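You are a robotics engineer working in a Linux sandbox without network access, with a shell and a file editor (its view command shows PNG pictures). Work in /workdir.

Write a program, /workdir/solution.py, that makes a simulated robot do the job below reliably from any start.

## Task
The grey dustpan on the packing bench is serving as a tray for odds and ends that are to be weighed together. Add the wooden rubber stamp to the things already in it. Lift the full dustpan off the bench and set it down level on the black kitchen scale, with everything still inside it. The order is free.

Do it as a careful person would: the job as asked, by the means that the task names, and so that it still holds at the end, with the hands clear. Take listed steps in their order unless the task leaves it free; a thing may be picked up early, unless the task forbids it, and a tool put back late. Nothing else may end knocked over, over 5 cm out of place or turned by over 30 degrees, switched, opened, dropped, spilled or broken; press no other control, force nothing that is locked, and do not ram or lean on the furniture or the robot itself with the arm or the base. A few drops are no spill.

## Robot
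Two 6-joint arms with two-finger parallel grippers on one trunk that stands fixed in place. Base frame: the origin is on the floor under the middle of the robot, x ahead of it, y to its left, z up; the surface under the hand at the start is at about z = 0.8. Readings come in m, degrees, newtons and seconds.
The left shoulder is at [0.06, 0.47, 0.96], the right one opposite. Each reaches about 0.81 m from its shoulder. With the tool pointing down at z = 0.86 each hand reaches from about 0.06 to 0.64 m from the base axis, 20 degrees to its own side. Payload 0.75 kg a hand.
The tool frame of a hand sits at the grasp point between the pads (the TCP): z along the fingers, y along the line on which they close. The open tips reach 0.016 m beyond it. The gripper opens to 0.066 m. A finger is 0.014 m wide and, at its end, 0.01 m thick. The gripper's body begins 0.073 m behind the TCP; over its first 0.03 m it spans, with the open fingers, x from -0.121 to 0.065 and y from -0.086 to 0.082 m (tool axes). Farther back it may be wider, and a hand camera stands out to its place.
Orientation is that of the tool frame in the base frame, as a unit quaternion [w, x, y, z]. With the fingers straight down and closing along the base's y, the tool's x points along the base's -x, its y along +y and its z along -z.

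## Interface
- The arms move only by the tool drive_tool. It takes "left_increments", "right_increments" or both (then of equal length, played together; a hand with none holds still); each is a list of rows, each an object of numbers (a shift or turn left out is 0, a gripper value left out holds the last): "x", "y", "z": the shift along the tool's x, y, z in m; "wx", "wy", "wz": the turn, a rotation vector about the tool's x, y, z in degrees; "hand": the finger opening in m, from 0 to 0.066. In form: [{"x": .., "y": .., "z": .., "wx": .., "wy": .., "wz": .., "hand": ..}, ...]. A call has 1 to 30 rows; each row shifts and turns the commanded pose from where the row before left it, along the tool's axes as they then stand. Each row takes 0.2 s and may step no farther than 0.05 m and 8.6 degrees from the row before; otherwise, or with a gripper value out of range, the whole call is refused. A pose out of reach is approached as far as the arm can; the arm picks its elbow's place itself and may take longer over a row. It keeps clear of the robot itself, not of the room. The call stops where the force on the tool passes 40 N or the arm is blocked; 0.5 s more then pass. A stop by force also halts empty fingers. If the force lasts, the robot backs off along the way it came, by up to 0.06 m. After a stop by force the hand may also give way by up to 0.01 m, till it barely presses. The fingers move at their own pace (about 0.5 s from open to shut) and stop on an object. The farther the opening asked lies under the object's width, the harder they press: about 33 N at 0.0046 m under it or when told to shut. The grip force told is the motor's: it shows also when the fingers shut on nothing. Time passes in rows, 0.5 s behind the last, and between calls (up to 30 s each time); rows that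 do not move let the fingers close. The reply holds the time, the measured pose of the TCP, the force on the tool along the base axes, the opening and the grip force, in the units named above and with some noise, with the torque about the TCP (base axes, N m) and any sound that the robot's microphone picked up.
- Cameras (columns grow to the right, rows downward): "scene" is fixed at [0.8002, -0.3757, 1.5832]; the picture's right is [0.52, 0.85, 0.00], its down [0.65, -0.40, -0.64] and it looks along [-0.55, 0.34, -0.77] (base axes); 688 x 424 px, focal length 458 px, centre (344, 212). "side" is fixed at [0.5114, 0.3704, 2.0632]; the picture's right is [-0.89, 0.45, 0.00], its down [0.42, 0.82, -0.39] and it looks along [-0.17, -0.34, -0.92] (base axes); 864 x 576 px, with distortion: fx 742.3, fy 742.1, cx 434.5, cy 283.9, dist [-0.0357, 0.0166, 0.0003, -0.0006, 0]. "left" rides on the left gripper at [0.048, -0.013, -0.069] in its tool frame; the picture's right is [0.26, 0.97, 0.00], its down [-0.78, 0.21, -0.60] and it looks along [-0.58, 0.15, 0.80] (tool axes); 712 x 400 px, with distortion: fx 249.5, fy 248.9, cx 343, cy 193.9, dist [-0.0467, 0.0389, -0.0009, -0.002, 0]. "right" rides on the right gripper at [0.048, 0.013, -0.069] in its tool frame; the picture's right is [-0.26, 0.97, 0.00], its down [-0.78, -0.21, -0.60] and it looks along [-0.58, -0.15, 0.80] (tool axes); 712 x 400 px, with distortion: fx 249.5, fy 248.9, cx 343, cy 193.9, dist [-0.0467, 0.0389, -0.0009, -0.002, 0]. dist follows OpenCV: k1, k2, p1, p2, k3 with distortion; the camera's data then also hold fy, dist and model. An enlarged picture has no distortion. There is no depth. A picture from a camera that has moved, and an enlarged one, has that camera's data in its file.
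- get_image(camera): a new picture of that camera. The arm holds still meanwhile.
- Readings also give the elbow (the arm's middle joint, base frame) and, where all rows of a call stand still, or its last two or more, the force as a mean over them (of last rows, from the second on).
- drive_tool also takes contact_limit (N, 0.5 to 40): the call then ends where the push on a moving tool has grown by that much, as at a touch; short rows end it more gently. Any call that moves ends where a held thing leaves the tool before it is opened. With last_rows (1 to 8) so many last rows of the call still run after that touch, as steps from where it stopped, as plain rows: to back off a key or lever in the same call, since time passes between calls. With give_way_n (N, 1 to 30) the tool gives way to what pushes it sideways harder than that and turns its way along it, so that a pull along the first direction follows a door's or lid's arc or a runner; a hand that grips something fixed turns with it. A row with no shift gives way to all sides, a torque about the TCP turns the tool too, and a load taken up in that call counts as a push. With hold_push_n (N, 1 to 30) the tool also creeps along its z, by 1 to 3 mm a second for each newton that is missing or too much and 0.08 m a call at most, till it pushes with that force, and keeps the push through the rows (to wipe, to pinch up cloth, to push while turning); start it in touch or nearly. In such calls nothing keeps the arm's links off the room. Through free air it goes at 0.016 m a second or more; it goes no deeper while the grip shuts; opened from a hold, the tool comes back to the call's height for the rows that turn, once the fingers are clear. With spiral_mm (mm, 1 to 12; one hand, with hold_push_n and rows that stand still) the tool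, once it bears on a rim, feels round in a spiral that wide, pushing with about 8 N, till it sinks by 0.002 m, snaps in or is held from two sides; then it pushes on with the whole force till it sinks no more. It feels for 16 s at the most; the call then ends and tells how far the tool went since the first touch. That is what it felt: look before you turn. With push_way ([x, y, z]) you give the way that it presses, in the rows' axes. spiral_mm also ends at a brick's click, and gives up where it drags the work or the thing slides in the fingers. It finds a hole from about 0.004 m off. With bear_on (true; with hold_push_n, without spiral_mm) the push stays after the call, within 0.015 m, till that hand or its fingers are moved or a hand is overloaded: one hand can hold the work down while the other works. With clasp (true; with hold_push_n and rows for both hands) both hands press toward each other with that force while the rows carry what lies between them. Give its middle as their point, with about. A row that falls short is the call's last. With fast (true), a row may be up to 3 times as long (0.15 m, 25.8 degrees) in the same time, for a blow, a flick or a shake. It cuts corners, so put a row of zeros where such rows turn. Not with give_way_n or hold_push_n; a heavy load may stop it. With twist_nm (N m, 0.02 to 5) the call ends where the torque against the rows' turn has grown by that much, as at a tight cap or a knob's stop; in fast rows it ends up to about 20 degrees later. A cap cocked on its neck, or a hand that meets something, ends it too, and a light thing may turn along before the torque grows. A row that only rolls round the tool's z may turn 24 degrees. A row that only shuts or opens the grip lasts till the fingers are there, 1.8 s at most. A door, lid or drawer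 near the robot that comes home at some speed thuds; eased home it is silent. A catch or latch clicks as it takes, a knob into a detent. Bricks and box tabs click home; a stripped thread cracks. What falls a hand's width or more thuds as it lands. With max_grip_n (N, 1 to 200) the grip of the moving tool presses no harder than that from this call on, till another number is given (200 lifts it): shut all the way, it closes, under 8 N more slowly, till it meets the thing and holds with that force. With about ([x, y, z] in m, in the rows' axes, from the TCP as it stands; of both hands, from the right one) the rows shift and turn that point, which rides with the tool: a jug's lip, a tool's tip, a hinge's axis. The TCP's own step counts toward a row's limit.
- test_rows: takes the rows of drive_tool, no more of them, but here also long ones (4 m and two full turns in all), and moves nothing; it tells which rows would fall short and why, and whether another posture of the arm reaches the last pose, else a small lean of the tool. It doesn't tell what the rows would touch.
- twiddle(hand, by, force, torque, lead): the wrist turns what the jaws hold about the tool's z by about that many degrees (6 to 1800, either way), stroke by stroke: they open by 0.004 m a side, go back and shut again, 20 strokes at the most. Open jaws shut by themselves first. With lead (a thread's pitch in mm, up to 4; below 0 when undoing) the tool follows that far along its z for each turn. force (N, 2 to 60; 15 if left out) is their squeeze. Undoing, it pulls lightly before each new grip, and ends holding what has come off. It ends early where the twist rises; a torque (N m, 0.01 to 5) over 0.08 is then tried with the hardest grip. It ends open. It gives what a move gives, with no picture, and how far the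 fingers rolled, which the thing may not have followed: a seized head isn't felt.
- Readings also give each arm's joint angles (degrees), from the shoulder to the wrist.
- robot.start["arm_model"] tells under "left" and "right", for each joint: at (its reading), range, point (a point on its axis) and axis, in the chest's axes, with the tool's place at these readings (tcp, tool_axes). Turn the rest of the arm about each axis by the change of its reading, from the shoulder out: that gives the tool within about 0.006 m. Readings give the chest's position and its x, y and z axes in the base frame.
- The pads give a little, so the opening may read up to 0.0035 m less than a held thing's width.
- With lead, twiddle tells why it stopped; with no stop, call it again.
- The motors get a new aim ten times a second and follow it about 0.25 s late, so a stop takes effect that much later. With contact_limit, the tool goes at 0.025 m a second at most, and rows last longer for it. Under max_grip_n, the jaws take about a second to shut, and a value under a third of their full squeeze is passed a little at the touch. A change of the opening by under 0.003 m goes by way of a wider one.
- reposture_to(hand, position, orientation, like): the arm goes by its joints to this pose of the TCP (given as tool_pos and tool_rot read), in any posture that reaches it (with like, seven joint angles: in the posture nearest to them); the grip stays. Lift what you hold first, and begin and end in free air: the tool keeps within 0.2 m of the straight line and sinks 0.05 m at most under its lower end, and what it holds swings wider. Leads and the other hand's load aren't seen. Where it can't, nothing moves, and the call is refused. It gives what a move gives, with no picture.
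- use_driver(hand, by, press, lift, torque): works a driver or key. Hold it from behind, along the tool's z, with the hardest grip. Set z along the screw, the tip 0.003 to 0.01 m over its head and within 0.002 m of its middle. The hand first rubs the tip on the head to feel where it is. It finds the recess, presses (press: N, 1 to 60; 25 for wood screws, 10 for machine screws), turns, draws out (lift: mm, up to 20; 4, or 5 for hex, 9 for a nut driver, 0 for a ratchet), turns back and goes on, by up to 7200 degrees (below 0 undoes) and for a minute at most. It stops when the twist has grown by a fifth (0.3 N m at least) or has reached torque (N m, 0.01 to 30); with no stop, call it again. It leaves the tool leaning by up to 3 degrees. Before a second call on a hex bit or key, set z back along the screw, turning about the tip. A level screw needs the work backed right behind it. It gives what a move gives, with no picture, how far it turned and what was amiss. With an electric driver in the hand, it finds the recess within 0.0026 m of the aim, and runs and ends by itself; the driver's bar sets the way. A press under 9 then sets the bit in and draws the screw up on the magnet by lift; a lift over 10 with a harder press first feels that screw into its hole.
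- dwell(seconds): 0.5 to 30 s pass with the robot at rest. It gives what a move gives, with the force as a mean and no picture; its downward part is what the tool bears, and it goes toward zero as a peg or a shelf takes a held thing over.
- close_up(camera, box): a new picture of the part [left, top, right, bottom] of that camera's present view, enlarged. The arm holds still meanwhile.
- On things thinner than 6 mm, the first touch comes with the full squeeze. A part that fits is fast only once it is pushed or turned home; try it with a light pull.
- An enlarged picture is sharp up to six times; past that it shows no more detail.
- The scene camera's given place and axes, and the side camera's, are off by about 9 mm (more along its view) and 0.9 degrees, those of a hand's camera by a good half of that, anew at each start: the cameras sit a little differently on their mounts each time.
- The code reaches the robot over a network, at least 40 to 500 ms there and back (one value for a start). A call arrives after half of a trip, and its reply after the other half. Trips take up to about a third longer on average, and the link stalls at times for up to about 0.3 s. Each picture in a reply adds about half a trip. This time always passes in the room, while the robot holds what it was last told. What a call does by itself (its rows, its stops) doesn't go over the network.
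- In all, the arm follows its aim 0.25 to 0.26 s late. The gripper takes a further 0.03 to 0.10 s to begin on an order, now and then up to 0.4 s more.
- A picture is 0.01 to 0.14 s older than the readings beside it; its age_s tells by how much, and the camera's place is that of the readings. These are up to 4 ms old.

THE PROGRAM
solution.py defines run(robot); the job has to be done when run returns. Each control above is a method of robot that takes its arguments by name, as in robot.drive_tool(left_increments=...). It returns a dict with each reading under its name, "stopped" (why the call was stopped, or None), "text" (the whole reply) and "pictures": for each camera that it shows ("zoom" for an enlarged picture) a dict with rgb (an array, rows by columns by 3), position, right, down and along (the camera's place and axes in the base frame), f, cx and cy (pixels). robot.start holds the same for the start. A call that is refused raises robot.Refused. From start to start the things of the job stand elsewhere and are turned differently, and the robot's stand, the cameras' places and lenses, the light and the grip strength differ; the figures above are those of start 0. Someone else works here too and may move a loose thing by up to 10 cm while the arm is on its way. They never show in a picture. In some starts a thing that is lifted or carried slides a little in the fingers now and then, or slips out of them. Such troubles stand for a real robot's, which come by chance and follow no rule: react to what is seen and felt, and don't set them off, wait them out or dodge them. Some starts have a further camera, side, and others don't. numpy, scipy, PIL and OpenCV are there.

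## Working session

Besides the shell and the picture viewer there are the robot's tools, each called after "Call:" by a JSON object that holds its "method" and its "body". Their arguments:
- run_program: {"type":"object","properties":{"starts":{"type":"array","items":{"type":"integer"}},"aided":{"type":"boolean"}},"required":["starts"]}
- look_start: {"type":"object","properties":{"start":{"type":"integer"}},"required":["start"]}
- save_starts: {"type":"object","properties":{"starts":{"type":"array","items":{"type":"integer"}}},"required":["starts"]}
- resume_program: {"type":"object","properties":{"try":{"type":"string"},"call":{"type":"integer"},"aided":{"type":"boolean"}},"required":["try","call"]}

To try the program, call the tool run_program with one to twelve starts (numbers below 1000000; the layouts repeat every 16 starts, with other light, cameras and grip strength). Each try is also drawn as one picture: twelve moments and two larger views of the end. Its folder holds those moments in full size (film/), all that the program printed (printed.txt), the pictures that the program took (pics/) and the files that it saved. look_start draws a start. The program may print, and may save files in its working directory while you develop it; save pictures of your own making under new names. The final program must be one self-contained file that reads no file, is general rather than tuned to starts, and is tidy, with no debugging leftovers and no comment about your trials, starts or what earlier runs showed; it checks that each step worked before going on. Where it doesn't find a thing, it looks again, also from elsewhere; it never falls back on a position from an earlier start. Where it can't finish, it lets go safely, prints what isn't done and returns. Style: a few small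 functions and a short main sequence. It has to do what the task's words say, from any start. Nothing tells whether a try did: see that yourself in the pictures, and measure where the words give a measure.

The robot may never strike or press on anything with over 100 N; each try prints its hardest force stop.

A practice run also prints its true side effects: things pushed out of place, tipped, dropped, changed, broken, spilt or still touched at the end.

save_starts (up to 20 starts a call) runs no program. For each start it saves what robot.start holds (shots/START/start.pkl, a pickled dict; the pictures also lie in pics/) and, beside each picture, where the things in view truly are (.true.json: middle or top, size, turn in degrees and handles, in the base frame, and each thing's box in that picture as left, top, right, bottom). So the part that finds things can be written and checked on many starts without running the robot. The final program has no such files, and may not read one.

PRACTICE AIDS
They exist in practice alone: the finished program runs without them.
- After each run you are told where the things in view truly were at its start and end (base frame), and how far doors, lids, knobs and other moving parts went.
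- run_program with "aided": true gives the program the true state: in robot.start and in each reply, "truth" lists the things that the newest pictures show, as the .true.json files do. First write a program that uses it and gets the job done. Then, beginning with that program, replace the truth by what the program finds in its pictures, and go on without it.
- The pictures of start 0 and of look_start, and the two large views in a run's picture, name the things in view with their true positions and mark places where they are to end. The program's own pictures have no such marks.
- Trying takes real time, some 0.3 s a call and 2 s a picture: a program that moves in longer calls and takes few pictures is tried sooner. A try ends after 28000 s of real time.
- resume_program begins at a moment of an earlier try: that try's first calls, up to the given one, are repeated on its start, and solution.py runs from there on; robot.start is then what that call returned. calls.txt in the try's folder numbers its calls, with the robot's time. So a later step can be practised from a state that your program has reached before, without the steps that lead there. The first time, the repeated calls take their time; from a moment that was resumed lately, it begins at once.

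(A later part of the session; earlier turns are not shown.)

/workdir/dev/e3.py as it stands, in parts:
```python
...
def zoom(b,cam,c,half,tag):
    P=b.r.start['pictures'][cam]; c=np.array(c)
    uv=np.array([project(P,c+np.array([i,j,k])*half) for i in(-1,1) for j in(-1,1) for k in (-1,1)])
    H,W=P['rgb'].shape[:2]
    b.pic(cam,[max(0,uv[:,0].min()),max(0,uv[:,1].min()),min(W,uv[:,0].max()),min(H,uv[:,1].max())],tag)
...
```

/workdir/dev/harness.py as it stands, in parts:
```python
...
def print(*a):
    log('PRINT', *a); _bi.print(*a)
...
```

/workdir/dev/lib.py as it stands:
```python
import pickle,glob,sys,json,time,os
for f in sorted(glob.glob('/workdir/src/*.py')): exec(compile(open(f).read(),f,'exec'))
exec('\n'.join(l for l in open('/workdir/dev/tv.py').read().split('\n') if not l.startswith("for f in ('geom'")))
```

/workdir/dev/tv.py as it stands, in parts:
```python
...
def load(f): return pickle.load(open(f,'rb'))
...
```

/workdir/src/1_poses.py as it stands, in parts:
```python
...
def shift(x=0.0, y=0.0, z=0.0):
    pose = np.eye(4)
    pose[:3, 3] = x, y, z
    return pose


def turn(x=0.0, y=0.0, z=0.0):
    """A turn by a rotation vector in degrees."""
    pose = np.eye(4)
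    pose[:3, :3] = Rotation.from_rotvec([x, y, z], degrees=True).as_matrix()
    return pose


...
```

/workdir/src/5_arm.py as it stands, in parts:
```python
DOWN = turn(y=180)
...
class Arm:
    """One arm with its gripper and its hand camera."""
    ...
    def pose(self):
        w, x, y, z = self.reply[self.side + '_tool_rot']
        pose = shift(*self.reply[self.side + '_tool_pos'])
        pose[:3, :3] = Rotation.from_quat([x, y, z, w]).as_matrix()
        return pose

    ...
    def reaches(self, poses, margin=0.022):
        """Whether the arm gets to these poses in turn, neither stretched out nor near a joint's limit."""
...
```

```bash
cd /workdir; cat src/7_steps.py dev/harness.py dev/fv.py
```

```text
# ---------------------------------------------------------------- the steps of the job

WEIGHING_PLACE = shift(-0.012, 0.043, SCALE_TOP)  # off the middle, so that the pan doesn't rest on the tare button
WALL_GRIP = shift(-0.02, -0.1205, 0.025)  # abreast of the centre of mass; held by its handle, the full pan tips forward
STAMP_LIFT = 0.075
PAN_LIFT = 0.046
HAND_BODY = np.array(box(np.linspace(-0.121, 0.065, 7), np.linspace(-0.086, 0.086, 7), [-0.073]))
OPEN_FINGERS = np.array(box([0], (-0.04, 0.04), [0.016]) + box((-0.015, 0.015), (-0.055, 0.055), [-0.03]))


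def plan(arms, pose, grasps, places, allowed=lambda tool: True):
    """The cheapest way for one arm to take a thing and put it down. Grasps and places come as (cost, pose)."""
    options = [(grasp_cost + place_cost + 0.05 * arm.twist(pose @ grasp), arm, grasp, place)
               for (grasp_cost, grasp), arm in itertools.product(grasps, arms) for place_cost, place in places]
    for _, arm, grasp, place in sorted(options, key=lambda option: option[0]):
        ends = pose @ grasp, place @ grasp
        way = [step for end in ends for step in (end @ shift(z=-STAND_OFF), end, shift(z=STAMP_LIFT) @ end)]
        if allowed(ends[1]) and arm.reaches(way):
            return arm, grasp, place
    raise Setback('no arm reaches both the thing and its place')


def take(arm, name, shape, pose, grasp, opening, widths):
    """Close in on a thing by what the hand's camera shows of it, and grip it."""
    aim = pose @ grasp
    arm.grip(WIDE_OPEN)
    arm.look()
    arm.travel(aim @ shift(z=-STAND_OFF))
    leeways = spread(0.035, 0.025, 7, 9), spread(0.015, 0.015, 4, 4), spread(0.008, 0.008, 3, 3)
    for leeway, distance in zip(leeways, (0.055, 0.03, 0)):
        pose, quality = search(arm.look(), shape, [pose] * 8, leeway)
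        if quality < 0.45:
            raise Setback(f'the {name} is not where it was seen')
        wanted = pose @ grasp
        aim = wanted if arm.reaches([wanted], 0.008) else placed(wanted[:3, 3], aim)
        if distance:
            arm.move(aim @ shift(z=-distance), 0.012)
    arm.grip(opening)
    arm.move(aim, 0.01, 0.003)
    arm.grip(0)
    if not widths[0] < arm.opening() < widths[1]:
        raise Setback(f'the fingers missed the {name}')


def check_hold(arm, name):
    if not arm.holds():
        raise Setback(f'the {name} slipped out of the fingers')


def set_down(arm, push, opening):
    """Rest what the hand holds on what is under it, open the fingers and draw them back."""
    if arm.holds():
        arm.touch_down(push)
    arm.grip(opening)
    arm.glide(arm.pose() @ shift(z=-0.06), 0.012)


def clear_of(pan, points):
    """Whether these points of the hand stay above the pan with its load, and above the bench."""
    x, y, z = apply(inv(pan), points).T
    return np.all(z > np.where((np.abs(x + 0.04) < 0.18) & (np.abs(y) < 0.13), 0.056, 0.002))


def stamp_grasps(stamp, pan):
    """Ways to grip the knob from above. The farther the hand leans, the more it costs."""
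    axis = stamp[:3, 2]
    if axis[2] > 0.7:
        leans = itertools.product(range(-180, 180, 15), [0], range(0, 46, 5))
    else:
        along = np.degrees(np.arctan2(axis[1], axis[0]))
        leans = itertools.product((along, along + 180), range(-30, 31, 10), range(-30, 41, 10))
    knob = shift(*stamp[:2, 3], max(stamp[2, 3], BENCH + 0.023))
    tools = [knob @ turn(z=heading) @ turn(x=roll) @ turn(y=-pitch) @ DOWN for heading, roll, pitch in leans]
    return [(tilt(tool @ DOWN), inv(stamp) @ tool) for tool in tools if clear_of(pan, apply(tool, np.r_[HAND_BODY, OPEN_FINGERS]))]


def room_in_pan(view, pan, cell=0.002):
    """Points of the pan's floor (in its frame), and how far each is from the walls and from what lies there."""
    floor = np.stack(np.meshgrid(np.arange(-0.064, 0.072, cell), np.arange(-0.082, 0.12, cell), PAN_FLOOR + 0.004), -1)[:, :, 0]
    colours = np.log(cv2.medianBlur(sample_colours(view, apply(pan, floor)).astype(np.uint8), 7) + 12.0)
    warm, light = colours[..., 0] - colours[..., 2], colours.mean(axis=2)
    taken = (np.abs(warm - np.median(warm)) > 0.2) | (cv2.morphologyEx(light, cv2.MORPH_TOPHAT, np.ones((19, 19))) > 0.25)
    free = 1 - cv2.morphologyEx(taken.astype(np.uint8), cv2.MORPH_OPEN, np.ones((4, 4)))
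    return floor, cell * cv2.distanceTransform(np.pad(free, 1), cv2.DIST_L2, 5)[1:-1, 1:-1]


def sample_colours(view, points):
    pixels = view.project(points)
    return np.stack([sample(view.rgb[..., i].astype(np.float32), pixels) for i in range(3)], axis=-1)


def stamp_places(view, pan, stamp):
    """The best free place in the pan for each way of turning the stamp. The tighter it is, the more it costs."""
    floor, room = room_in_pan(view, pan)
    cell = floor[0, 1, 0] - floor[0, 0, 0]
    cells = np.stack(np.meshgrid(*map(np.arange, room.shape[::-1])), axis=-1)
    places = []
    for angle in range(-180, 180, 15):
        turned = placed([0, 0, 0], turn(z=angle) @ stamp)
        footprint = apply(turned, STAMP.corners[::25])[:, :2] @ pan[:2, :2] / cell
        crowding = np.mean([np.exp(-sample(room, cells + corner) / 0.008) for corner in footprint], axis=0)
        best = np.unravel_index(crowding.argmin(), room.shape)
        spot = apply(pan, [*floor[best][:2], PAN_FLOOR + stamp[2, 3] - BENCH])
        places.append((300 * crowding[best] + 0.02 * abs(angle), placed(spot, turned)))
    return places


def add_stamp(lookout):
    stamp, pan = lookout.stamp, lookout.pan
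    places = stamp_places(lookout.view_of(PAN, pan), pan, stamp)
    arm, grasp, place = plan(lookout.arms, stamp, stamp_grasps(stamp, pan), places, lambda tool: clear_of(pan, apply(tool, HAND_BODY)))
    take(arm, 'stamp', STAMP, stamp, grasp, WIDE_OPEN, (0.022, 0.04))
    start = arm.pose()
    end = nudge(start, gap(stamp, place))
    for pose in (shift(z=STAMP_LIFT) @ start, shift(z=STAMP_LIFT) @ end, shift(z=0.015) @ end):
        arm.move(pose, 0.015)
        check_hold(arm, 'stamp')
    set_down(arm, 2, 0.06)
    lookout.stamp = place


def carry_pan(lookout):
    """Carry the pan onto the scale, or beside it for the other arm if no arm reaches all the way."""
    pan = lookout.pan
    grasps = [(abs(pitch - 20), WALL_GRIP @ turn(y=-pitch) @ DOWN) for pitch in range(10, 36, 5)]
    places = [(0, lookout.scale @ WEIGHING_PLACE)] + [(400 * y, lookout.scale @ shift(0, y)) for y in np.arange(0.3, 0.42, 0.02)]
    arm, grasp, place = plan(lookout.arms, pan, grasps, places)
    take(arm, 'dustpan', PAN, pan, grasp, 0.028, (0.0015, 0.008))
    way = gap(pan, place) * [1, 1, 0, 0, 0, 1]
    legs = int(norm(way[:2]) / 0.13) + 1
    raised = shift(z=BENCH + PAN_LIFT - pan[2, 3]) @ pan
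    route = [shift(z=0.02) @ pan] + [nudge(raised, way * leg / legs) for leg in range(legs + 1)] + [shift(z=0.015) @ place]
    view = lookout.view_of(PAN, pan)
    bias = gap(search(view, PAN, [pan] * 6, spread(0.02, 0.015, 6, 6))[0], pan) * [0, 0, 1, 1, 1, 0]
    for waypoint in route:
        arm.move(waypoint @ inv(pan) @ arm.pose(), 0.01)
        check_hold(arm, 'dustpan')
        seen = lookout.follow(PAN, waypoint, spread(0.02, 0.015, 6, 6), resting=False)
        pan = waypoint if seen is None else placed(along_ray(view, seen[:3, 3], seen[2, 3] + bias[2]), nudge(seen, bias))
    set_down(arm, 4, 0.028)
    lookout.stamp = place @ inv(lookout.pan) @ lookout.stamp
    lookout.pan = place


def run(robot):
    arms = [Arm(robot, 'right'), Arm(robot, 'left')]
    lookout = Lookout(robot, arms)
    for _ in range(6):
        try:
            lookout.survey()
            if not lookout.stamp_in_pan():
                add_stamp(lookout)
            elif not lookout.pan_on_scale():
                carry_pan(lookout)
            else:
                print('Done: the dustpan is on the scale, with the stamp in it.')
                return
        except Setback as setback:
            print(f'Looking again, since {setback}.')
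            for arm in arms:
                if arm.pose()[2, 3] < BENCH + 0.2:
                    set_down(arm, 3, min(arm.opening() + 0.026, WIDE_OPEN))
    print('Not done.')


# ================================================================ DEV HARNESS
import pickle as _pk, time as _time, builtins as _bi, traceback as _tb
np.set_printoptions(precision=3, suppress=True, linewidth=220)
_LOG = None
_FITS = []
_S = dict(truth=[], pic=None, t=0.0, calls=0)
def log(*a):
    _bi.print(f"[{_S['calls']:3d} {_S['t']:5.1f}]", *a, file=_LOG, flush=True)
def _name(shape):
    return {id(PAN): 'pan', id(SCALE): 'scale', id(STAMP): 'stamp', id(DISPLAY): 'display'}.get(id(shape), 'other')
def _fmt(p):
    if p is None: return 'None'
    return '(%.0f %.0f %.0f | %.1f %.1f %.1f)' % (*(p[:3, 3] * 1e3), *gap(np.eye(4), p)[3:])
def _truth(kind):
    nm = {'pan': 'dustpan', 'scale': 'kitchen scale', 'stamp': 'rubber stamp'}.get(kind)
    out = ''
    for t in _S['truth']:
        if t['name'] == nm:
            if 'top' in t: out += ' top%s' % t['top']
            else: out += ' yaw %s tilt %s z%s' % (t.get('yaw'), t.get('tilt'), t.get('foot_top_z')) + (' h%s' % t['handles'][0] if 'handles' in t else ' c%s' % t.get('centre'))
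    return out and ' TRUE' + out
_search = search
def search(view, shape, guesses, spread, *a, **k):
    t = _time.process_time(); pose, q = _search(view, shape, guesses, spread, *a, **k)
    n = _name(shape)
    d = '' if pose is None or len(guesses) > 12 or not len(guesses) else ' d%s' % np.round(gap(guesses[0], pose) * [1e3, 1e3, 1e3, 1, 1, 1], 0).astype(int)
    log(f"  fit {n} {getattr(view,'tag','')} q={q:.2f} {_fmt(pose) if n != 'other' else ''}{d} {_time.process_time() - t:.1f}s{_truth(n)}")
    if n != 'other' or q < 0.6:
        _FITS.append(dict(shape=n, call=_S['calls'], tag=getattr(view, 'tag', ''), jpg=cv2.imencode('.png', view.rgb)[1], usable=cv2.imencode('.png', view.usable)[1], pose=view.pose, focal=view.focal, centre=view.centre,
                          guess=guesses[0] if len(guesses) else None, spread=np.array(spread), fit=pose, q=q, truth=_S['truth']))
    return pose, q
_vinit = View.__init__
def _vi(self, picture):
    _vinit(self, picture); self.tag = _S['pic']
View.__init__ = _vi
class _Robot:
    def __init__(s, r): s._r = r; s.start = r.start; s.Refused = r.Refused
    def __getattr__(s, n):
        f = getattr(s._r, n)
        def call(**k):
            r = f(**k); _S['calls'] += 1
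            _S['t'] = r.get('clock', _S['t'])
            if r.get('pictures'): _S['truth'] = r.get('truth', []); _S['pic'] = k.get('camera')
            if r['stopped']: log('STOPPED', r['stopped'])
            return r
        return call
def _wrap(cls, name, after):
    f = getattr(cls, name)
    def g(self, *a, **k):
        c = _S['calls']; p = self.pose()
        r = f(self, *a, **k); after(self, p, _S['calls'] - c, *a); return r
    setattr(cls, name, g)
def _st(a): return f"w={a.opening():.4f} g={a.reply[a.side+'_gripper_force']} F={a.reply[a.side+'_force']}"
_wrap(Arm, 'move', lambda a, p, n, t, *r: log(f"{a.side} move {_fmt(t @ DOWN)} n={n} miss={np.round(gap(t, a.pose()) * [1e3,1e3,1e3,1,1,1],1)} {_st(a)}"))
_wrap(Arm, 'grip', lambda a, p, n, w: log(f"{a.side} grip {w} moved={np.round(gap(p, a.pose()) * [1e3,1e3,1e3,1,1,1],1)} {_st(a)}"))
_wrap(Arm, 'touch_down', lambda a, p, n, *r: log(f"{a.side} touch moved={np.round(gap(p, a.pose()) * [1e3,1e3,1e3,1,1,1],1)} {_st(a)} {a.reply['text'][:0]}"))
_CMD = {}
_JL = []
_drive = Arm.drive
def _dr(self, rows, **k):
    c = _CMD.setdefault(self.side, self.pose())
    q0 = np.array(self.reply[self.side + '_joint angles'])[self.chain.used]; t0 = self.reply['clock']
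    for r in rows: c = c @ shift(r.get('x', 0), r.get('y', 0), r.get('z', 0)) @ turn(r.get('wx', 0), r.get('wy', 0), r.get('wz', 0))
    _CMD[self.side] = c
    try: _drive(self, rows, **k)
    finally:
        q = np.array(self.reply[self.side + '_joint angles'])[self.chain.used]
        _JL.append(dict(side=self.side, call=_S['calls'], cmd=c, pose=self.pose(), q=q, q0=q0, t0=t0, t=self.reply['clock'], n=len(rows), k=k, F=self.reply[self.side + '_force'], text=self.reply['text'], w=self.opening()))
    if 'hold_push_n' in k and _S['truth']:
        self.robot.get_image(camera='scene'); log('   after touch', _truth('stamp' if self.opening() > 0.026 else 'pan'))
Arm.drive = _dr
_glide = Arm.glide
def _gl(self, target, *a, **k):
    _glide(self, target, *a, **k); _JL[-1]['target'] = target
Arm.glide = _gl
_plan = plan
def plan(arms, pose, *a, **k):
    t = _time.process_time(); r = _plan(arms, pose, *a, **k)
    log(f"plan {r[0].side} tool {_fmt(pose @ r[1] @ DOWN)} -> {_fmt(r[2] @ r[1] @ DOWN)} place {_fmt(r[2])} {_time.process_time() - t:.1f}s"); return r
def print(*a):
    log('PRINT', *a); _bi.print(*a)
_run = run
def run(robot):
    global _LOG
    _LOG = open('log.txt', 'w'); _S['truth'] = robot.start.get('truth', [])
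    try: _run(_Robot(robot))
    except Exception: log(_tb.format_exc()); raise
    finally: _pk.dump(_FITS, open('fits.pkl', 'wb')); _pk.dump((_JL, {k: v for k, v in robot.start.items() if k != 'pictures'}), open('moves.pkl', 'wb'))
exec(open('/workdir/dev/lib.py').read())
SH=dict(pan=PAN,scale=SCALE,stamp=STAMP,display=DISPLAY)
def fitview(f):
    v=View.__new__(View); v.rgb=cv2.imdecode(f['jpg'],1); v.usable=cv2.imdecode(f['usable'],0); v.pose=f['pose']; v.focal=f['focal']; v.centre=f['centre']; v.channels=colour_channels(v.rgb); return v
if __name__=='__main__':
    F=load(f'/workdir/runs/{sys.argv[1]}/fits.pkl'); calls=[int(c) for c in sys.argv[2:]]
    ims=[]
    for c in calls:
        f=[f for f in F if f['call']==c][-1]; v=fitview(f)
        im=draw(v,[(SH.get(f['shape'],FINGERS),f['fit'])]); im[v.usable==0]=im[v.usable==0]//2+np.array([60,0,0],np.uint8)
        cv2.putText(im,f"{c} {f['shape']} {f['q']:.2f}",(5,25),0,0.8,(0,255,255),2); ims.append(im)
    n=2 if len(ims)<=4 else 3
    mont(ims,'/workdir/pics/a.png',cols=n,w=1424//n,h=800//n)
```

```bash
cd /workdir; for s in 4 11 10; do echo == $s; grep -n "plan" runs/008_start$s/log.txt | head; done; awk '/plan/{c++} c>=2' runs/008_start4/log.txt | cut -c1-230 | head -70
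```

```text
== 4
11:[  9   6.2] plan left tool (448 10 861 | -5.9 -14.2 -44.7) -> (430 159 865 | -13.7 -10.5 -104.3) place (430 159 865 | 0.0 0.0 -81.1) 0.7s
36:[ 38  90.9] plan left tool (435 66 825 | 0.1 -25.0 0.4) -> (413 -31 825 | 0.1 -25.0 0.3) place (432 90 800 | 0.0 0.0 0.3) 0.0s
57:[ 66 135.1] plan left tool (436 67 825 | 0.2 -25.0 0.7) -> (413 -30 825 | 0.1 -25.0 0.3) place (432 90 800 | 0.0 0.0 0.3) 0.0s
90:[114 206.9] plan right tool (417 37 825 | -0.0 -30.0 -0.2) -> (403 -328 849 | 0.1 -30.0 0.3) place (422 -207 824 | 0.0 0.0 0.3) 0.0s
105:[129 250.2] plan right tool (417 39 825 | 0.1 -30.0 0.3) -> (403 -328 849 | 0.1 -30.0 0.3) place (422 -207 824 | 0.0 0.0 0.3) 0.0s
120:[144 280.6] plan right tool (409 37 825 | -0.4 -30.0 -1.4) -> (403 -328 849 | 0.1 -30.0 0.3) place (422 -207 824 | 0.0 0.0 0.3) 0.0s
== 11
13:[ 10   6.5] plan left tool (371 -68 861 | -10.5 -18.1 -59.4) -> (376 153 865 | 5.2 -19.5 29.7) place (376 153 865 | 0.0 0.0 100.0) 0.7s
38:[ 40  97.8] plan right tool (380 67 825 | 0.3 -35.0 0.8) -> (350 -317 849 | 0.0 -35.0 0.1) place (370 -196 824 | 0.0 0.0 0.1) 0.0s
53:[ 55 129.4] plan right tool (380 67 825 | 0.3 -35.0 0.9) -> (350 -317 849 | 0.1 -35.0 0.2) place (370 -196 824 | 0.0 0.0 0.2) 0.0s
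68:[ 70 160.6] plan right tool (380 67 825 | 0.3 -35.0 0.8) -> (350 -317 849 | 0.1 -35.0 0.2) place (370 -196 824 | 0.0 0.0 0.2) 0.0s
83:[ 88 196.0] plan right tool (380 67 825 | 0.3 -35.0 0.9) -> (350 -317 849 | 0.1 -35.0 0.2) place (370 -196 824 | 0.0 0.0 0.2) 0.0s
98:[104 228.0] plan right tool (380 67 825 | 0.3 -35.0 0.8) -> (350 -317 849 | 0.1 -35.0 0.3) place (369 -196 824 | 0.0 0.0 0.3) 0.0s
== 10
11:[  9   5.8] plan right tool (476 -160 861 | 13.7 -10.5 104.3) -> (375 50 865 | 7.9 -13.6 59.6) place (375 50 865 | 0.0 0.0 95.5) 0.6s
36:[ 38  83.9] plan right tool (380 -38 825 | 0.2 -20.0 1.0) -> (347 -445 849 | 0.3 -20.0 1.5) place (364 -324 824 | 0.0 0.0 1.6) 0.0s
51:[ 54 113.6] plan right tool (380 -38 825 | 0.2 -20.0 1.0) -> (347 -445 849 | 0.3 -20.0 1.5) place (364 -324 824 | 0.0 0.0 1.5) 0.0s
66:[ 71 141.6] plan right tool (380 -38 825 | 0.2 -20.0 1.0) -> (347 -444 849 | 0.3 -20.0 1.5) place (364 -323 824 | 0.0 0.0 1.5) 0.1s
81:[ 87 171.2] plan right tool (380 -38 825 | 0.2 -20.0 1.0) -> (347 -445 849 | 0.3 -20.0 1.5) place (364 -324 824 | 0.0 0.0 1.5) 0.0s
96:[103 200.3] plan right tool (380 -38 825 | 0.2 -20.0 1.0) -> (347 -445 849 | 0.3 -20.0 1.5) place (364 -324 824 | 0.0 0.0 1.5) 0.0s
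[ 38  90.9] plan left tool (435 66 825 | 0.1 -25.0 0.4) -> (413 -31 825 | 0.1 -25.0 0.3) place (432 90 800 | 0.0 0.0 0.3) 0.0s
[ 39  96.0] left grip 0.066 moved=[-0.7  0.6  1.6 -0.  -0.2  0.1] w=0.0658 g=0.1 F=[4.6, -3.2, -3.5]
[ 40  96.0]   fit other left q=0.92  d[ 6 -4  4  0  1 -1] 1.3s
[ 43 105.4] left move (397 66 907 | 0.1 -25.0 0.4) n=2 miss=[-0.7 -0.2 -1.9  0.1  0.4 -0.2] w=0.0658 g=0.0 F=[2.6, -5.4, 5.4]
[ 44 105.4]   fit other left q=0.93  d[ 6 -4  3  0  1 -1] 0.7s
[ 44 105.4]   fit pan left q=0.54 (445 199 784 | -3.7 8.3 9.7) d[ -9  12 -16  -4   8   9] 0.9s TRUE top[0.45, 0.187, 0.805] yaw 0.0 tilt 0 z[0.8, 0.864] h[0.293, 0.187, 0.849]
[ 46 110.4] left move (434 79 871 | -1.5 -16.6 10.3) n=2 miss=[-0.1  0.8 -0.7  0.2  0.1  0. ] w=0.0658 g=0.1 F=[-13.9, 17.4, -1.4]
[ 47 110.4]   fit other left q=0.93  d[ 7 -3  2  0  1 -1] 0.8s
[ 47 110.4]   fit pan left q=0.53 (461 197 796 | -3.6 13.1 9.6) d[15 -2 12  0  5  0] 1.1s TRUE top[0.45, 0.187, 0.805] yaw 0.0 tilt 0 z[0.8, 0.864] h[0.293, 0.187, 0.849]
[ 48 114.1] left move (462 78 859 | -1.4 -11.9 10.2) n=1 miss=[-1.1 -0.8  0.2 -0.4 -0.1  0.1] w=0.0658 g=0.0 F=[-16.6, 18.0, -1.3]
[ 49 114.1]   fit other left q=0.93  d[ 7 -3  2  0  1 -1] 0.8s
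[ 49 114.1]   fit pan left q=0.56 (471 194 797 | -3.7 15.6 9.6) d[10 -3  1  0  3  0] 0.9s TRUE top[0.45, 0.187, 0.805] yaw 0.0 tilt 0 z[0.8, 0.864] h[0.293, 0.187, 0.849]
[ 50 117.3] left grip 0.028 moved=[ 0.5 -0.4 -0.2 -0.   0.4 -0.1] w=0.0277 g=0.1 F=[-7.2, 7.2, 1.6]
[ 57 124.5] left move (479 75 831 | -1.5 -9.3 10.1) n=7 miss=[-1.4 -1.3  5.5 -0.1 -0.3  0.1] w=0.0285 g=1.7 F=[-5.5, 5.0, 28.8]
[ 58 125.4] STOPPED stopped in row 1 (left hand): the force on the tool passed its limit at 40 N (the readings are from after the stop); the commanded pose is now the measured one
[ 58 125.4] PRINT Looking again, since the left arm was stopped: stopped in row 1 (left hand): the force on the tool passed its limit at 40 N (the readings are from after the stop); the commanded pose is now the measured one.
[ 59 126.5] left grip 0.0428 moved=[ 0.3  0.5  0.1 -0.  -0.   0.5] w=0.0434 g=0.0 F=[7.0, -6.8, 0.9]
[ 63 135.1] left move (240 470 1130 | 0.0 -30.0 0.0) n=2 miss=[-2.   0.2  2.9 -0.2 -0.6 -0.2] w=0.0434 g=0.0 F=[0.5, 2.7, 7.3]
[ 64 135.1]   fit pan scene q=0.74 (453 189 797 | 0.6 0.4 0.7) d[-1  2 -3  1  0  0] 1.3s TRUE top[0.45, 0.188, 0.805] yaw 0.0 tilt 0 z[0.8, 0.864] h[0.294, 0.187, 0.849]
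[ 65 135.1]   fit scale scene q=0.85 (432 -250 795 | -0.1 -0.3 0.3) d[-3  0 -5  0  0  0] 0.9s TRUE yaw 0.0 tilt 0 z[0.8, 0.824] c[0.425, -0.25, 0.812]
[ 66 135.1]   fit stamp scene q=0.73 (418 175 839 | 1.8 -3.8 -81.8) d[-14  10 -26  -1  -4   0] 1.2s TRUE yaw -82.0 tilt 0 z[0.803, 0.882] h[0.429, 0.163, 0.864]
[ 66 135.1] plan left tool (436 67 825 | 0.2 -25.0 0.7) -> (413 -30 825 | 0.1 -25.0 0.3) place (432 90 800 | 0.0 0.0 0.3) 0.0s
[ 67 141.1] left grip 0.066 moved=[ 0.  -0.2 -1.5  0.1  0.2 -0.1] w=0.0660 g=0.1 F=[0.0, 2.4, 5.2]
[ 68 141.1]   fit other left q=0.93  d[ 6 -4  4  0  1 -1] 0.9s
[ 70 149.0] left move (398 67 907 | 0.2 -25.0 0.7) n=1 miss=[-2.  -3.3  2.   0.3  0.4  0. ] w=0.0660 g=0.1 F=[-4.5, 8.0, 2.9]
[ 71 149.0]   fit other left q=0.93  d[ 6 -4  3  0  1 -1] 0.9s
[ 71 149.0]   fit pan left q=0.54 (445 199 784 | -4.0 8.4 9.8) d[-10  12 -16  -4   8   9] 1.4s TRUE top[0.45, 0.188, 0.805] yaw 0.0 tilt 0 z[0.8, 0.864] h[0.294, 0.187, 0.849]
[ 72 153.7] left move (434 80 871 | -1.8 -16.6 10.4) n=1 miss=[-0.6  2.2 -1.  -0.1 -0.4  0. ] w=0.0660 g=0.1 F=[-13.2, 14.6, 1.0]
[ 73 153.7]   fit other left q=0.93  d[ 7 -2  3  0  1 -1] 0.9s
[ 73 153.7]   fit pan left q=0.49 (456 199 800 | -3.4 13.7 9.7) d[12 -1 16  0  5  0] 1.2s TRUE top[0.45, 0.188, 0.805] yaw 0.0 tilt 0 z[0.8, 0.864] h[0.294, 0.187, 0.849]
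[ 74 157.6] left move (458 79 864 | -1.3 -11.3 10.2) n=1 miss=[ 0.4 -0.9 -0.2 -0.7  0.1 -0.1] w=0.0660 g=0.2 F=[-17.2, 16.8, -1.7]
[ 75 157.6]   fit other left q=0.93  d[ 7 -3  2  0  1 -1] 0.9s
[ 75 157.6]   fit pan left q=0.54 (469 196 800 | -3.4 16.6 10.8) d[13 -2 -1  0  3  1] 1.6s TRUE top[0.45, 0.188, 0.805] yaw 0.0 tilt 0 z[0.8, 0.864] h[0.294, 0.187, 0.849]
[ 76 161.7] left grip 0.028 moved=[ 0.1 -0.7 -0.9  0.1  0.4 -0. ] w=0.0284 g=0.1 F=[-16.1, 17.5, -1.6]
[ 83 168.8] left move (481 77 833 | -1.0 -8.3 11.3) n=7 miss=[-0.5 -0.2  3.2 -0.2 -0.2  0.1] w=0.0284 g=1.0 F=[4.5, -3.9, 19.5]
[ 84 170.0] left grip 0 moved=[ 0.3 -0.4 -0.8 -0.1 -0.  -0.8] w=0.0024 g=29.2 F=[1.3, 0.3, 17.2]
[ 85 170.0]   fit pan scene q=0.62 (451 192 797 | -0.7 0.9 2.0) d[-4  4 -3 -1  1  1] 1.1s TRUE top[0.449, 0.19, 0.805] yaw 1.0 tilt 0 z[0.8, 0.864] h[0.292, 0.188, 0.849]
[ 89 176.3] left move (481 76 855 | -1.3 -8.5 10.6) n=4 miss=[-0.2 -0.2 -1.5  0.2  0.1  0.1] w=0.0029 g=28.6 F=[4.2, -4.5, -10.4]
[ 90 176.3]   fit pan scene q=0.62 (453 186 813 | -4.8 -1.9 3.6) d[-2 -2 -7 -5 -2  3] 1.1s TRUE top[0.447, 0.188, 0.815] yaw 3.0 tilt 4 z[0.796, 0.886] h[0.289, 0.183, 0.854]
[ 92 180.6] left move (476 76 874 | 3.1 -5.8 7.5) n=2 miss=[-1.   0.4  1.2  0.3  0.  -0.2] w=0.0044 g=28.8 F=[-23.2, 23.9, -6.0]
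[ 93 180.6]   fit pan scene q=0.61 (453 183 828 | -9.4 -2.7 2.4) d[ -2  -4 -18  -9  -3   2] 1.4s TRUE top[0.444, 0.188, 0.825] yaw 2.0 tilt 8 z[0.794, 0.906] h[0.286, 0.19, 0.862]
[100 189.5] left move (452 -22 872 | 12.1 -2.8 4.8) n=7 miss=[11.6 63.   0.1 -5.6 -2.4  0.8] w=0.0047 g=28.6 F=[-4.8, 6.5, -1.5]
[101 189.5]   fit pan scene q=0.37 (450 91 841 | 1.6 -7.8 -3.2) d[18  0 -5  2 -8 -3] 0.9s TRUE top[0.433, 0.156, 0.824] yaw 1.0 tilt 8 z[0.793, 0.904] h[0.274, 0.159, 0.859]
[102 192.4] left move (464 41 841 | 6.4 -4.8 6.0) n=1 miss=[-1.1  1.9 -3.5  0.6  0.4 -0.2] w=0.0037 g=28.8 F=[19.3, -23.0, 5.7]
[103 192.4]   fit pan scene q=0.37 (437 72 811 | -8.5 2.8 1.3) d[  4 -18  -4  -8   3   1] 0.9s TRUE top[0.432, 0.161, 0.805] yaw 0.0 tilt 0 z[0.8, 0.864] h[0.275, 0.161, 0.849]
[105 198.0]    after touch  TRUE top[0.432, 0.16, 0.805] yaw 0.0 tilt 0 z[0.8, 0.864] h[0.276, 0.161, 0.849]
[105 198.0] left touch moved=[ 0.3 -0.4 -0.1 -0.2 -0.4  0.1] w=0.0037 g=29.1 F=[18.9, -22.5, 7.9] 
[106 199.5] left grip 0.028 moved=[ 0.7  0.1 -0.6  0.  -0.1 -0.1] w=0.0279 g=0.1 F=[11.4, -12.9, 2.8]
[109 206.9] left move (240 470 1130 | 0.0 -30.0 0.0) n=1 miss=[ 0.1  1.1 -4.1 -0.4  0.6 -0.6] w=0.0279 g=0.2 F=[1.2, 0.5, -9.0]
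[110 206.9]   fit pan scene q=0.69 (439 156 802 | 1.0 -1.1 -0.2) d[ 7 66  2  1 -1  0] 0.8s TRUE top[0.432, 0.16, 0.805] yaw 0.0 tilt 0 z[0.8, 0.864] h[0.276, 0.161, 0.849]
[111 206.9]   fit scale scene q=0.85 (432 -250 795 | -0.1 -0.3 0.3) d[-3  0 -5  0  0  0] 0.8s TRUE yaw 0.0 tilt 0 z[0.8, 0.824] c[0.425, -0.25, 0.812]
[112 206.9]   fit stamp scene q=0.12 (449 103 864 | 0.6 -0.7 -79.4) d[38 38 -1  0 -1  3] 0.9s TRUE yaw -83.0 tilt 1 z[0.803, 0.882] h[0.411, 0.136, 0.864]
[113 206.9]   fit stamp scene q=0.72 (405 142 850 | -3.2 -2.7 97.9) 9.4s TRUE yaw -83.0 tilt 1 z[0.803, 0.882] h[0.411, 0.136, 0.864]
[114 206.9]   fit stamp scene q=0.72 (400 147 839 | -4.0 -2.2 97.5) d[-12  10 -22  -1  -4   0] 1.1s TRUE yaw -83.0 tilt 1 z[0.803, 0.882] h[0.411, 0.136, 0.864]
[114 206.9] plan right tool (417 37 825 | -0.0 -30.0 -0.2) -> (403 -328 849 | 0.1 -30.0 0.3) place (422 -207 824 | 0.0 0.0 0.3) 0.0s
[115 223.1] right grip 0.066 moved=[-2.3 -1.1  0.2  0.1 -0.3 -0.1] w=0.0659 g=0.1 F=[0.2, 1.1, 0.3]
[116 223.1]   fit other right q=0.88  d[-5  0  3 -1  1  1] 1.5s
[118 232.7] right move (372 37 903 | -0.0 -30.0 -0.2) n=1 miss=[-2.   0.4 -1.3 -0.9  0.7 -0.2] w=0.0659 g=0.0 F=[-10.8, -25.2, -1.2]
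[119 232.7]   fit other right q=0.90  d[-6  1  3 -1  1  1] 1.1s
[119 232.7]   fit pan right q=0.50 (478 150 777 | 0.1 -0.8 -3.5) d[ 41  -7 -23   0  -1  -3] 1.6s TRUE top[0.432, 0.16, 0.805] yaw 0.0 tilt 0 z[0.8, 0.864] h[0.276, 0.161, 0.849]
[120 238.1] right move (423 31 849 | -0.0 -30.0 -0.2) n=1 miss=[-1.9  0.8  1.4  0.5  0.3  0.2] w=0.0659 g=0.1 F=[-12.7, -23.6, 1.9]
[121 238.1]   fit other right q=0.90  d[-6  0  3 -1  1  1] 0.9s
[121 238.1]   fit pan right q=0.32 (496 152 778 | 3.0 -1.7 -4.1) d[18  2  1  3 -1 -1] 0.9s TRUE top[0.432, 0.16, 0.805] yaw 0.0 tilt 0 z[0.8, 0.864] h[0.276, 0.161, 0.849]
[121 238.1] PRINT Looking again, since the dustpan is not where it was seen.
[122 241.2] right grip 0.066 moved=[ 0.8  0.7  0.4  0.1 -0.   0. ] w=0.0659 g=0.1 F=[-10.6, -18.6, 2.0]
[126 250.2] right move (240 -470 1130 | 0.0 -30.0 0.0) n=2 miss=[-1.9 -0.2  0.1  0.4  0.3 -0.6] w=0.0659 g=0.0 F=[-0.4, 0.3, -7.7]
[127 250.2]   fit pan scene q=0.75 (435 161 797 | 0.6 0.8 0.3) d[-3  4 -3  1  1  1] 0.8s TRUE top[0.432, 0.16, 0.805] yaw 0.0 tilt 0 z[0.8, 0.864] h[0.276, 0.161, 0.849]
[128 250.2]   fit scale scene q=0.85 (432 -250 795 | -0.1 -0.2 0.3) d[-2  0 -5  0  0  0] 0.7s TRUE yaw 0.0 tilt 0 z[0.8, 0.824] c[0.425, -0.25, 0.812]
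[129 250.2]   fit stamp scene q=0.72 (400 146 839 | -4.0 -2.3 97.7) d[-13   9 -22  -1  -4   0] 0.8s TRUE yaw -83.0 tilt 1 z[0.803, 0.882] h[0.411, 0.136, 0.864]
[129 250.2] plan right tool (417 39 825 | 0.1 -30.0 0.3) -> (403 -328 849 | 0.1 -30.0 0.3) place (422 -207 824 | 0.0 0.0 0.3) 0.0s
```

```bash
cd /workdir; export OMP_NUM_THREADS=1 OPENBLAS_NUM_THREADS=1; python3 dev/fv.py 008_start4 44 47 49 119; grep "fit pan right" runs/008_start1[01]/log.txt | cut -c1-200 | head -20
```

```text
runs/008_start10/log.txt:[ 43  96.2]   fit pan right q=0.51 (444 96 766 | -1.8 -10.7 -3.7) d[ 46  13 -34  -2 -11  -5] 1.2s TRUE top[0.4, 0.087, 0.805] yaw 0.0 tilt 0 z[0.8, 0.864] h[0.243, 0.087, 0.84
runs/008_start10/log.txt:[ 46 102.2]   fit pan right q=0.27 (460 97 769 | 2.0 -12.8 -5.3) d[16  1  3  4 -2 -1] 0.9s TRUE top[0.4, 0.087, 0.805] yaw 0.0 tilt 0 z[0.8, 0.864] h[0.243, 0.087, 0.849]
runs/008_start10/log.txt:[ 60 126.0]   fit pan right q=0.50 (445 96 765 | -1.9 -10.2 -3.8) d[ 47  13 -35  -2 -10  -5] 0.9s TRUE top[0.4, 0.087, 0.805] yaw 0.0 tilt 0 z[0.8, 0.864] h[0.243, 0.087, 0.84
runs/008_start10/log.txt:[ 63 130.6]   fit pan right q=0.28 (467 96 773 | 1.2 -9.5 -5.7) d[22  0  8  3  1 -2] 0.9s TRUE top[0.4, 0.087, 0.805] yaw 0.0 tilt 0 z[0.8, 0.864] h[0.243, 0.087, 0.849]
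runs/008_start10/log.txt:[ 76 154.4]   fit pan right q=0.53 (442 96 765 | -1.9 -10.1 -3.3) d[ 44  13 -35  -2 -10  -4] 1.2s TRUE top[0.4, 0.087, 0.805] yaw 0.0 tilt 0 z[0.8, 0.864] h[0.243, 0.087, 0.84
runs/008_start10/log.txt:[ 79 160.0]   fit pan right q=0.28 (458 98 776 | 2.0 -10.0 -5.4) d[16  2 11  4  0 -2] 1.1s TRUE top[0.4, 0.087, 0.805] yaw 0.0 tilt 0 z[0.8, 0.864] h[0.243, 0.087, 0.849]
runs/008_start10/log.txt:[ 92 183.2]   fit pan right q=0.51 (442 95 764 | -2.1 -10.3 -3.3) d[ 44  13 -36  -2 -10  -4] 1.6s TRUE top[0.4, 0.087, 0.805] yaw 0.0 tilt 0 z[0.8, 0.864] h[0.243, 0.087, 0.84
runs/008_start10/log.txt:[ 95 189.4]   fit pan right q=0.29 (464 96 774 | 1.5 -9.4 -5.0) d[21  0 10  4  1 -1] 1.0s TRUE top[0.4, 0.087, 0.805] yaw 0.0 tilt 0 z[0.8, 0.864] h[0.243, 0.087, 0.849]
runs/008_start10/log.txt:[108 211.8]   fit pan right q=0.51 (447 94 768 | -3.2 -5.4 -2.8) d[ 49  11 -32  -3  -5  -4] 0.9s TRUE top[0.4, 0.087, 0.805] yaw 0.0 tilt 0 z[0.8, 0.864] h[0.243, 0.087, 0.849
runs/008_start10/log.txt:[111 216.4]   fit pan right q=0.33 (440 83 779 | 4.0 -8.1 2.0) d[ -7 -11  10   7  -3   5] 0.9s TRUE top[0.4, 0.087, 0.805] yaw 0.0 tilt 0 z[0.8, 0.864] h[0.243, 0.087, 0.849]
runs/008_start11/log.txt:[ 45 112.5]   fit pan right q=0.61 (422 158 773 | -3.7 2.1 -3.1) d[ 24 -29 -27  -4   2  -4] 0.9s TRUE top[0.4, 0.187, 0.805] yaw 0.0 tilt 0 z[0.8, 0.864] h[0.243, 0.187, 0.849
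runs/008_start11/log.txt:[ 47 116.8]   fit pan right q=0.32 (432 160 782 | -0.8 1.6 -5.9) d[ 9  1  9  3 -1 -3] 0.9s TRUE top[0.4, 0.187, 0.805] yaw 0.0 tilt 0 z[0.8, 0.864] h[0.243, 0.187, 0.849]
runs/008_start11/log.txt:[ 60 143.6]   fit pan right q=0.63 (423 158 773 | -3.4 2.1 -3.4) d[ 25 -30 -27  -3   2  -4] 1.0s TRUE top[0.4, 0.187, 0.805] yaw 0.0 tilt 0 z[0.8, 0.864] h[0.243, 0.187, 0.849
runs/008_start11/log.txt:[ 62 147.9]   fit pan right q=0.32 (436 159 777 | -0.6 0.6 -5.0) d[13  1  4  3 -2 -2] 1.2s TRUE top[0.4, 0.187, 0.805] yaw 0.0 tilt 0 z[0.8, 0.864] h[0.243, 0.187, 0.849]
runs/008_start11/log.txt:[ 75 175.9]   fit pan right q=0.64 (425 157 773 | -4.3 2.1 -4.7) d[ 27 -30 -27  -4   2  -6] 1.5s TRUE top[0.4, 0.187, 0.805] yaw 0.0 tilt 0 z[0.8, 0.864] h[0.243, 0.187, 0.849
runs/008_start11/log.txt:[ 80 183.5]   fit pan right q=0.43 (445 166 760 | -1.6 6.5 -3.0) d[ 20   9 -12   3   4   1] 1.4s TRUE top[0.4, 0.187, 0.805] yaw 0.0 tilt 0 z[0.8, 0.864] h[0.243, 0.187, 0.849
runs/008_start11/log.txt:[ 93 210.3]   fit pan right q=0.59 (422 158 773 | -4.2 2.0 -3.5) d[ 24 -29 -27  -4   2  -4] 0.9s TRUE top[0.4, 0.187, 0.805] yaw 0.0 tilt 0 z[0.8, 0.864] h[0.243, 0.187, 0.849
runs/008_start11/log.txt:[ 96 215.4]   fit pan right q=0.28 (424 161 777 | -5.5 2.2 -4.6) d[ 2  3  4 -1  0 -1] 0.9s TRUE top[0.4, 0.187, 0.805] yaw 0.0 tilt 0 z[0.8, 0.864] h[0.243, 0.187, 0.849]
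runs/008_start11/log.txt:[109 241.7]   fit pan right q=0.61 (424 157 772 | -3.7 2.2 -3.5) d[ 26 -30 -28  -4   2  -4] 1.6s TRUE top[0.4, 0.187, 0.805] yaw 0.0 tilt 0 z[0.8, 0.864] h[0.243, 0.187, 0.849
runs/008_start11/log.txt:[112 247.7]   fit pan right q=0.32 (432 160 781 | -0.5 1.3 -5.3) d[ 8  3  9  3 -1 -2] 1.8s TRUE top[0.4, 0.187, 0.805] yaw 0.0 tilt 0 z[0.8, 0.864] h[0.243, 0.187, 0.849]
```

View /workdir/pics/a.png

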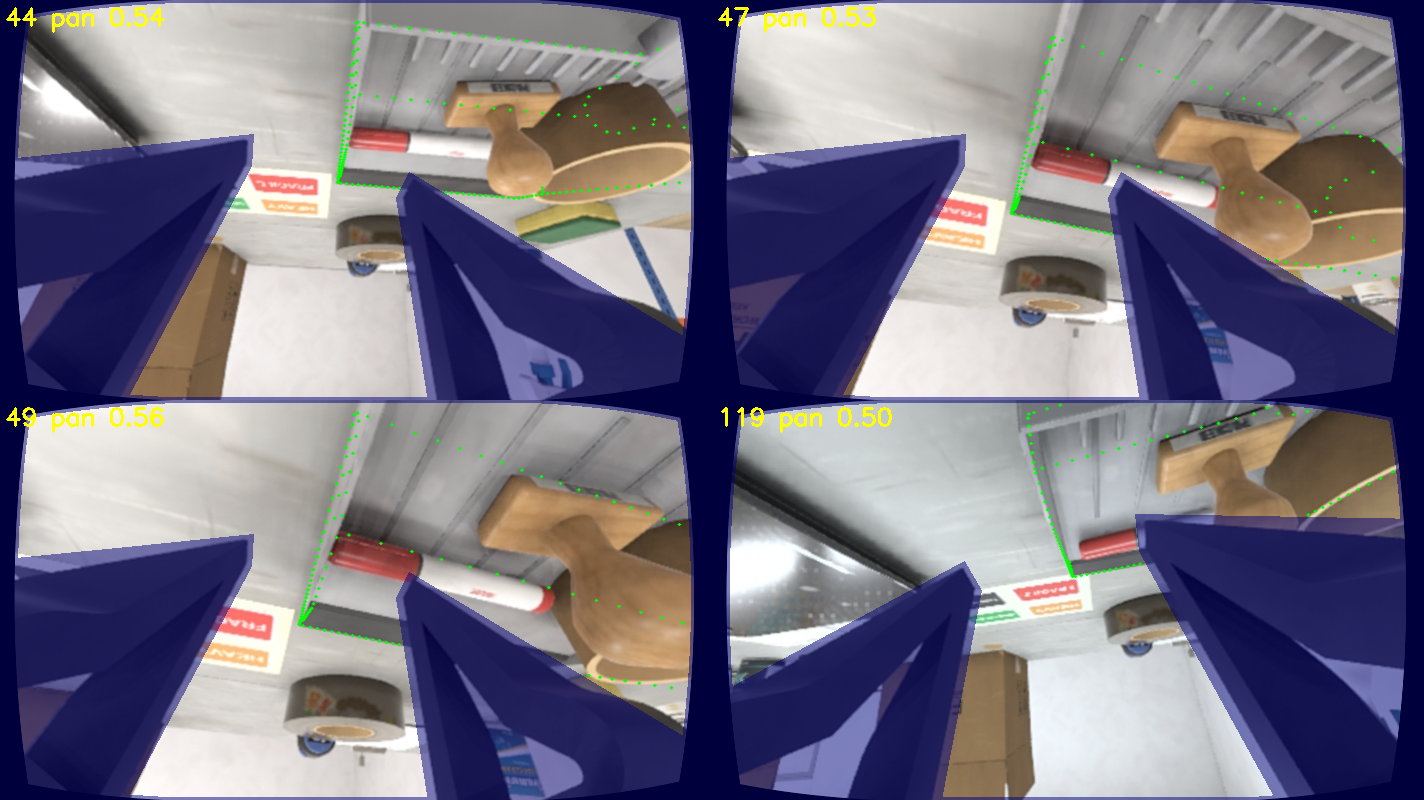

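```bash
cd /workdir; export OMP_NUM_THREADS=1 OPENBLAS_NUM_THREADS=1; cat dev/lib.py
cat > dev/t10.py <<'E'
exec(open('/workdir/dev/lib.py').read())
class R: start=load('/workdir/shots/0/start.pkl')
arms=[Arm(R,'right'),Arm(R,'left')]
print(arms[0].chain.limits, arms[0].length, arms[0].wrist)
def ok(arm,pose,g): 
    e=pose@g; return arm.reaches([e@shift(z=-0.09),e,shift(z=0.05)@e])
for dx in (0.35,0.40,0.45,0.5,0.55):
  for dy in (0.0,0.087,0.137,0.187,0.24,0.29):
    pan=shift(dx,dy,0.8); place=shift(min(max(dx,.4),.45)-0.037,min(max(dy,.087),.187)-0.394,0.824)
    out=[]
    for name,G in (('back',lambda p:shift(-0.081,-0.035,0.022)@turn(z=90)@turn(y=-p)@DOWN),('handle',lambda p:shift(-0.1,0,0.044)@turn(y=-p)@DOWN)):
        ps=range(0,56,5)
        out.append(name+' '+''.join('B' if ok(arms[0],pan,G(p)) and ok(arms[0],place,G(p)) else 'p' if ok(arms[0],pan,G(p)) else 's' if ok(arms[0],place,G(p)) else '.' for p in ps))
    print(dx,dy,*out)
E
python3 dev/t10.py
```

```text
import pickle,glob,sys,json,time,os
for f in sorted(glob.glob('/workdir/src/*.py')): exec(compile(open(f).read(),f,'exec'))
exec('\n'.join(l for l in open('/workdir/dev/tv.py').read().split('\n') if not l.startswith("for f in ('geom'")))
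[[-175.  175.]
 [-104.   70.]
 [   2.  178.]
 [-175.  175.]
 [-105.  126.]
 [-175.  175.]] 0.6058444071621985 [-0.0001  0.0001 -0.1998]
0.35 0.0 back BBBBBBBBBBBB handle BBBBBBBBBBBB
0.35 0.087 back BBBBBBBBBBBB handle sssssBBBBBBB
0.35 0.137 back sssBBBBBBBBB handle ssssssssssss
0.35 0.187 back ssssssBBBBBB handle ssssssssssss
0.35 0.24 back sssssssssBBB handle ssssssssssss
0.35 0.29 back ssssssssssss handle ssssssssssss
0.4 0.0 back BBBBBBBBBBBB handle BBBBBBBBBBBB
0.4 0.087 back sBBBBBBBBBBB handle sssssssBBBBB
0.4 0.137 back ssssBBBBBBBB handle ssssssssssss
0.4 0.187 back sssssssBBBBB handle ssssssssssss
0.4 0.24 back ssssssssssss handle ssssssssssss
0.4 0.29 back ssssssssssss handle ssssssssssss
0.45 0.0 back BBBBBBBBBBBB handle BBBBBBBBBBBB
0.45 0.087 back sssBBBBBBBBB handle sssssssssBBB
0.45 0.137 back ssssssBBBBBB handle ssssssssssss
0.45 0.187 back sssssssssBBB handle ssssssssssss
0.45 0.24 back ssssssssssss handle ssssssssssss
0.45 0.29 back ssssssssssss handle ssssssssssss
0.5 0.0 back sBBBBBBBBBBB handle ssBBBBBBBBBB
0.5 0.087 back sssssBBBBBBB handle ssssssssssss
0.5 0.137 back ssssssssBBBB handle ssssssssssss
0.5 0.187 back ssssssssssss handle ssssssssssss
0.5 0.24 back ssssssssssss handle ssssssssssss
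0.5 0.29 back ssssssssssss handle ssssssssssss
0.55 0.0 back ssBBBBBBBBBB handle ssssBBBBBBBB
0.55 0.087 back sssssssBBBBB handle ssssssssssss
0.55 0.137 back ssssssssssss handle ssssssssssss
0.55 0.187 back ssssssssssss handle ssssssssssss
0.55 0.24 back ssssssssssss handle ssssssssssss
0.55 0.29 back ssssssssssss handle ssssssssssss
```

```bash
cd /workdir; ls runs/008_start10/pics | head -60 | tr '\n' ' '; sed -n 34,42p runs/008_start10/calls.txt | cut -c1-160; python3 - <<'E'
import cv2,glob
a=cv2.imread(sorted(glob.glob('/workdir/runs/008_start10/pics/*zoom.png'))[3]); print(a.shape); cv2.imwrite('/workdir/pics/a.png',a)
E
```

```text
000_left.json 000_left.png 000_right.json 000_right.png 000_scene.json 000_scene.png 000_side.json 000_side.png 004_zoom.json 004_zoom.png 005_zoom.json 005_zoom.png 007_zoom.json 007_zoom.png 008_zoom.json 008_zoom.png 010_zoom.json 010_zoom.png 011_zoom.json 011_zoom.png 013_zoom.json 013_zoom.png 015_right.json 015_right.png 019_right.json 019_right.png 022_right.json 022_right.png 024_right.json 024_right.png 040_scene.json 040_scene.png 047_zoom.json 047_zoom.png 048_zoom.json 048_zoom.png 049_zoom.json 049_zoom.png 052_right.json 052_right.png 056_right.json 056_right.png 060_right.json 060_right.png 068_zoom.json 068_zoom.png 069_zoom.json 069_zoom.png 070_zoom.json 070_zoom.png 072_right.json 072_right.png 077_right.json 077_right.png 081_right.json 081_right.png 088_zoom.json 088_zoom.png 089_zoom.json 089_zoom.png 34 83.2 s drive_tool
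35 83.9 s drive_tool
36 84.0 s close_up
37 85.5 s close_up
38 86.7 s close_up
39 88.9 s drive_tool
40 89.0 s get_image
41 95.2 s drive_tool
42 96.2 s drive_tool
(424, 688, 3)
```

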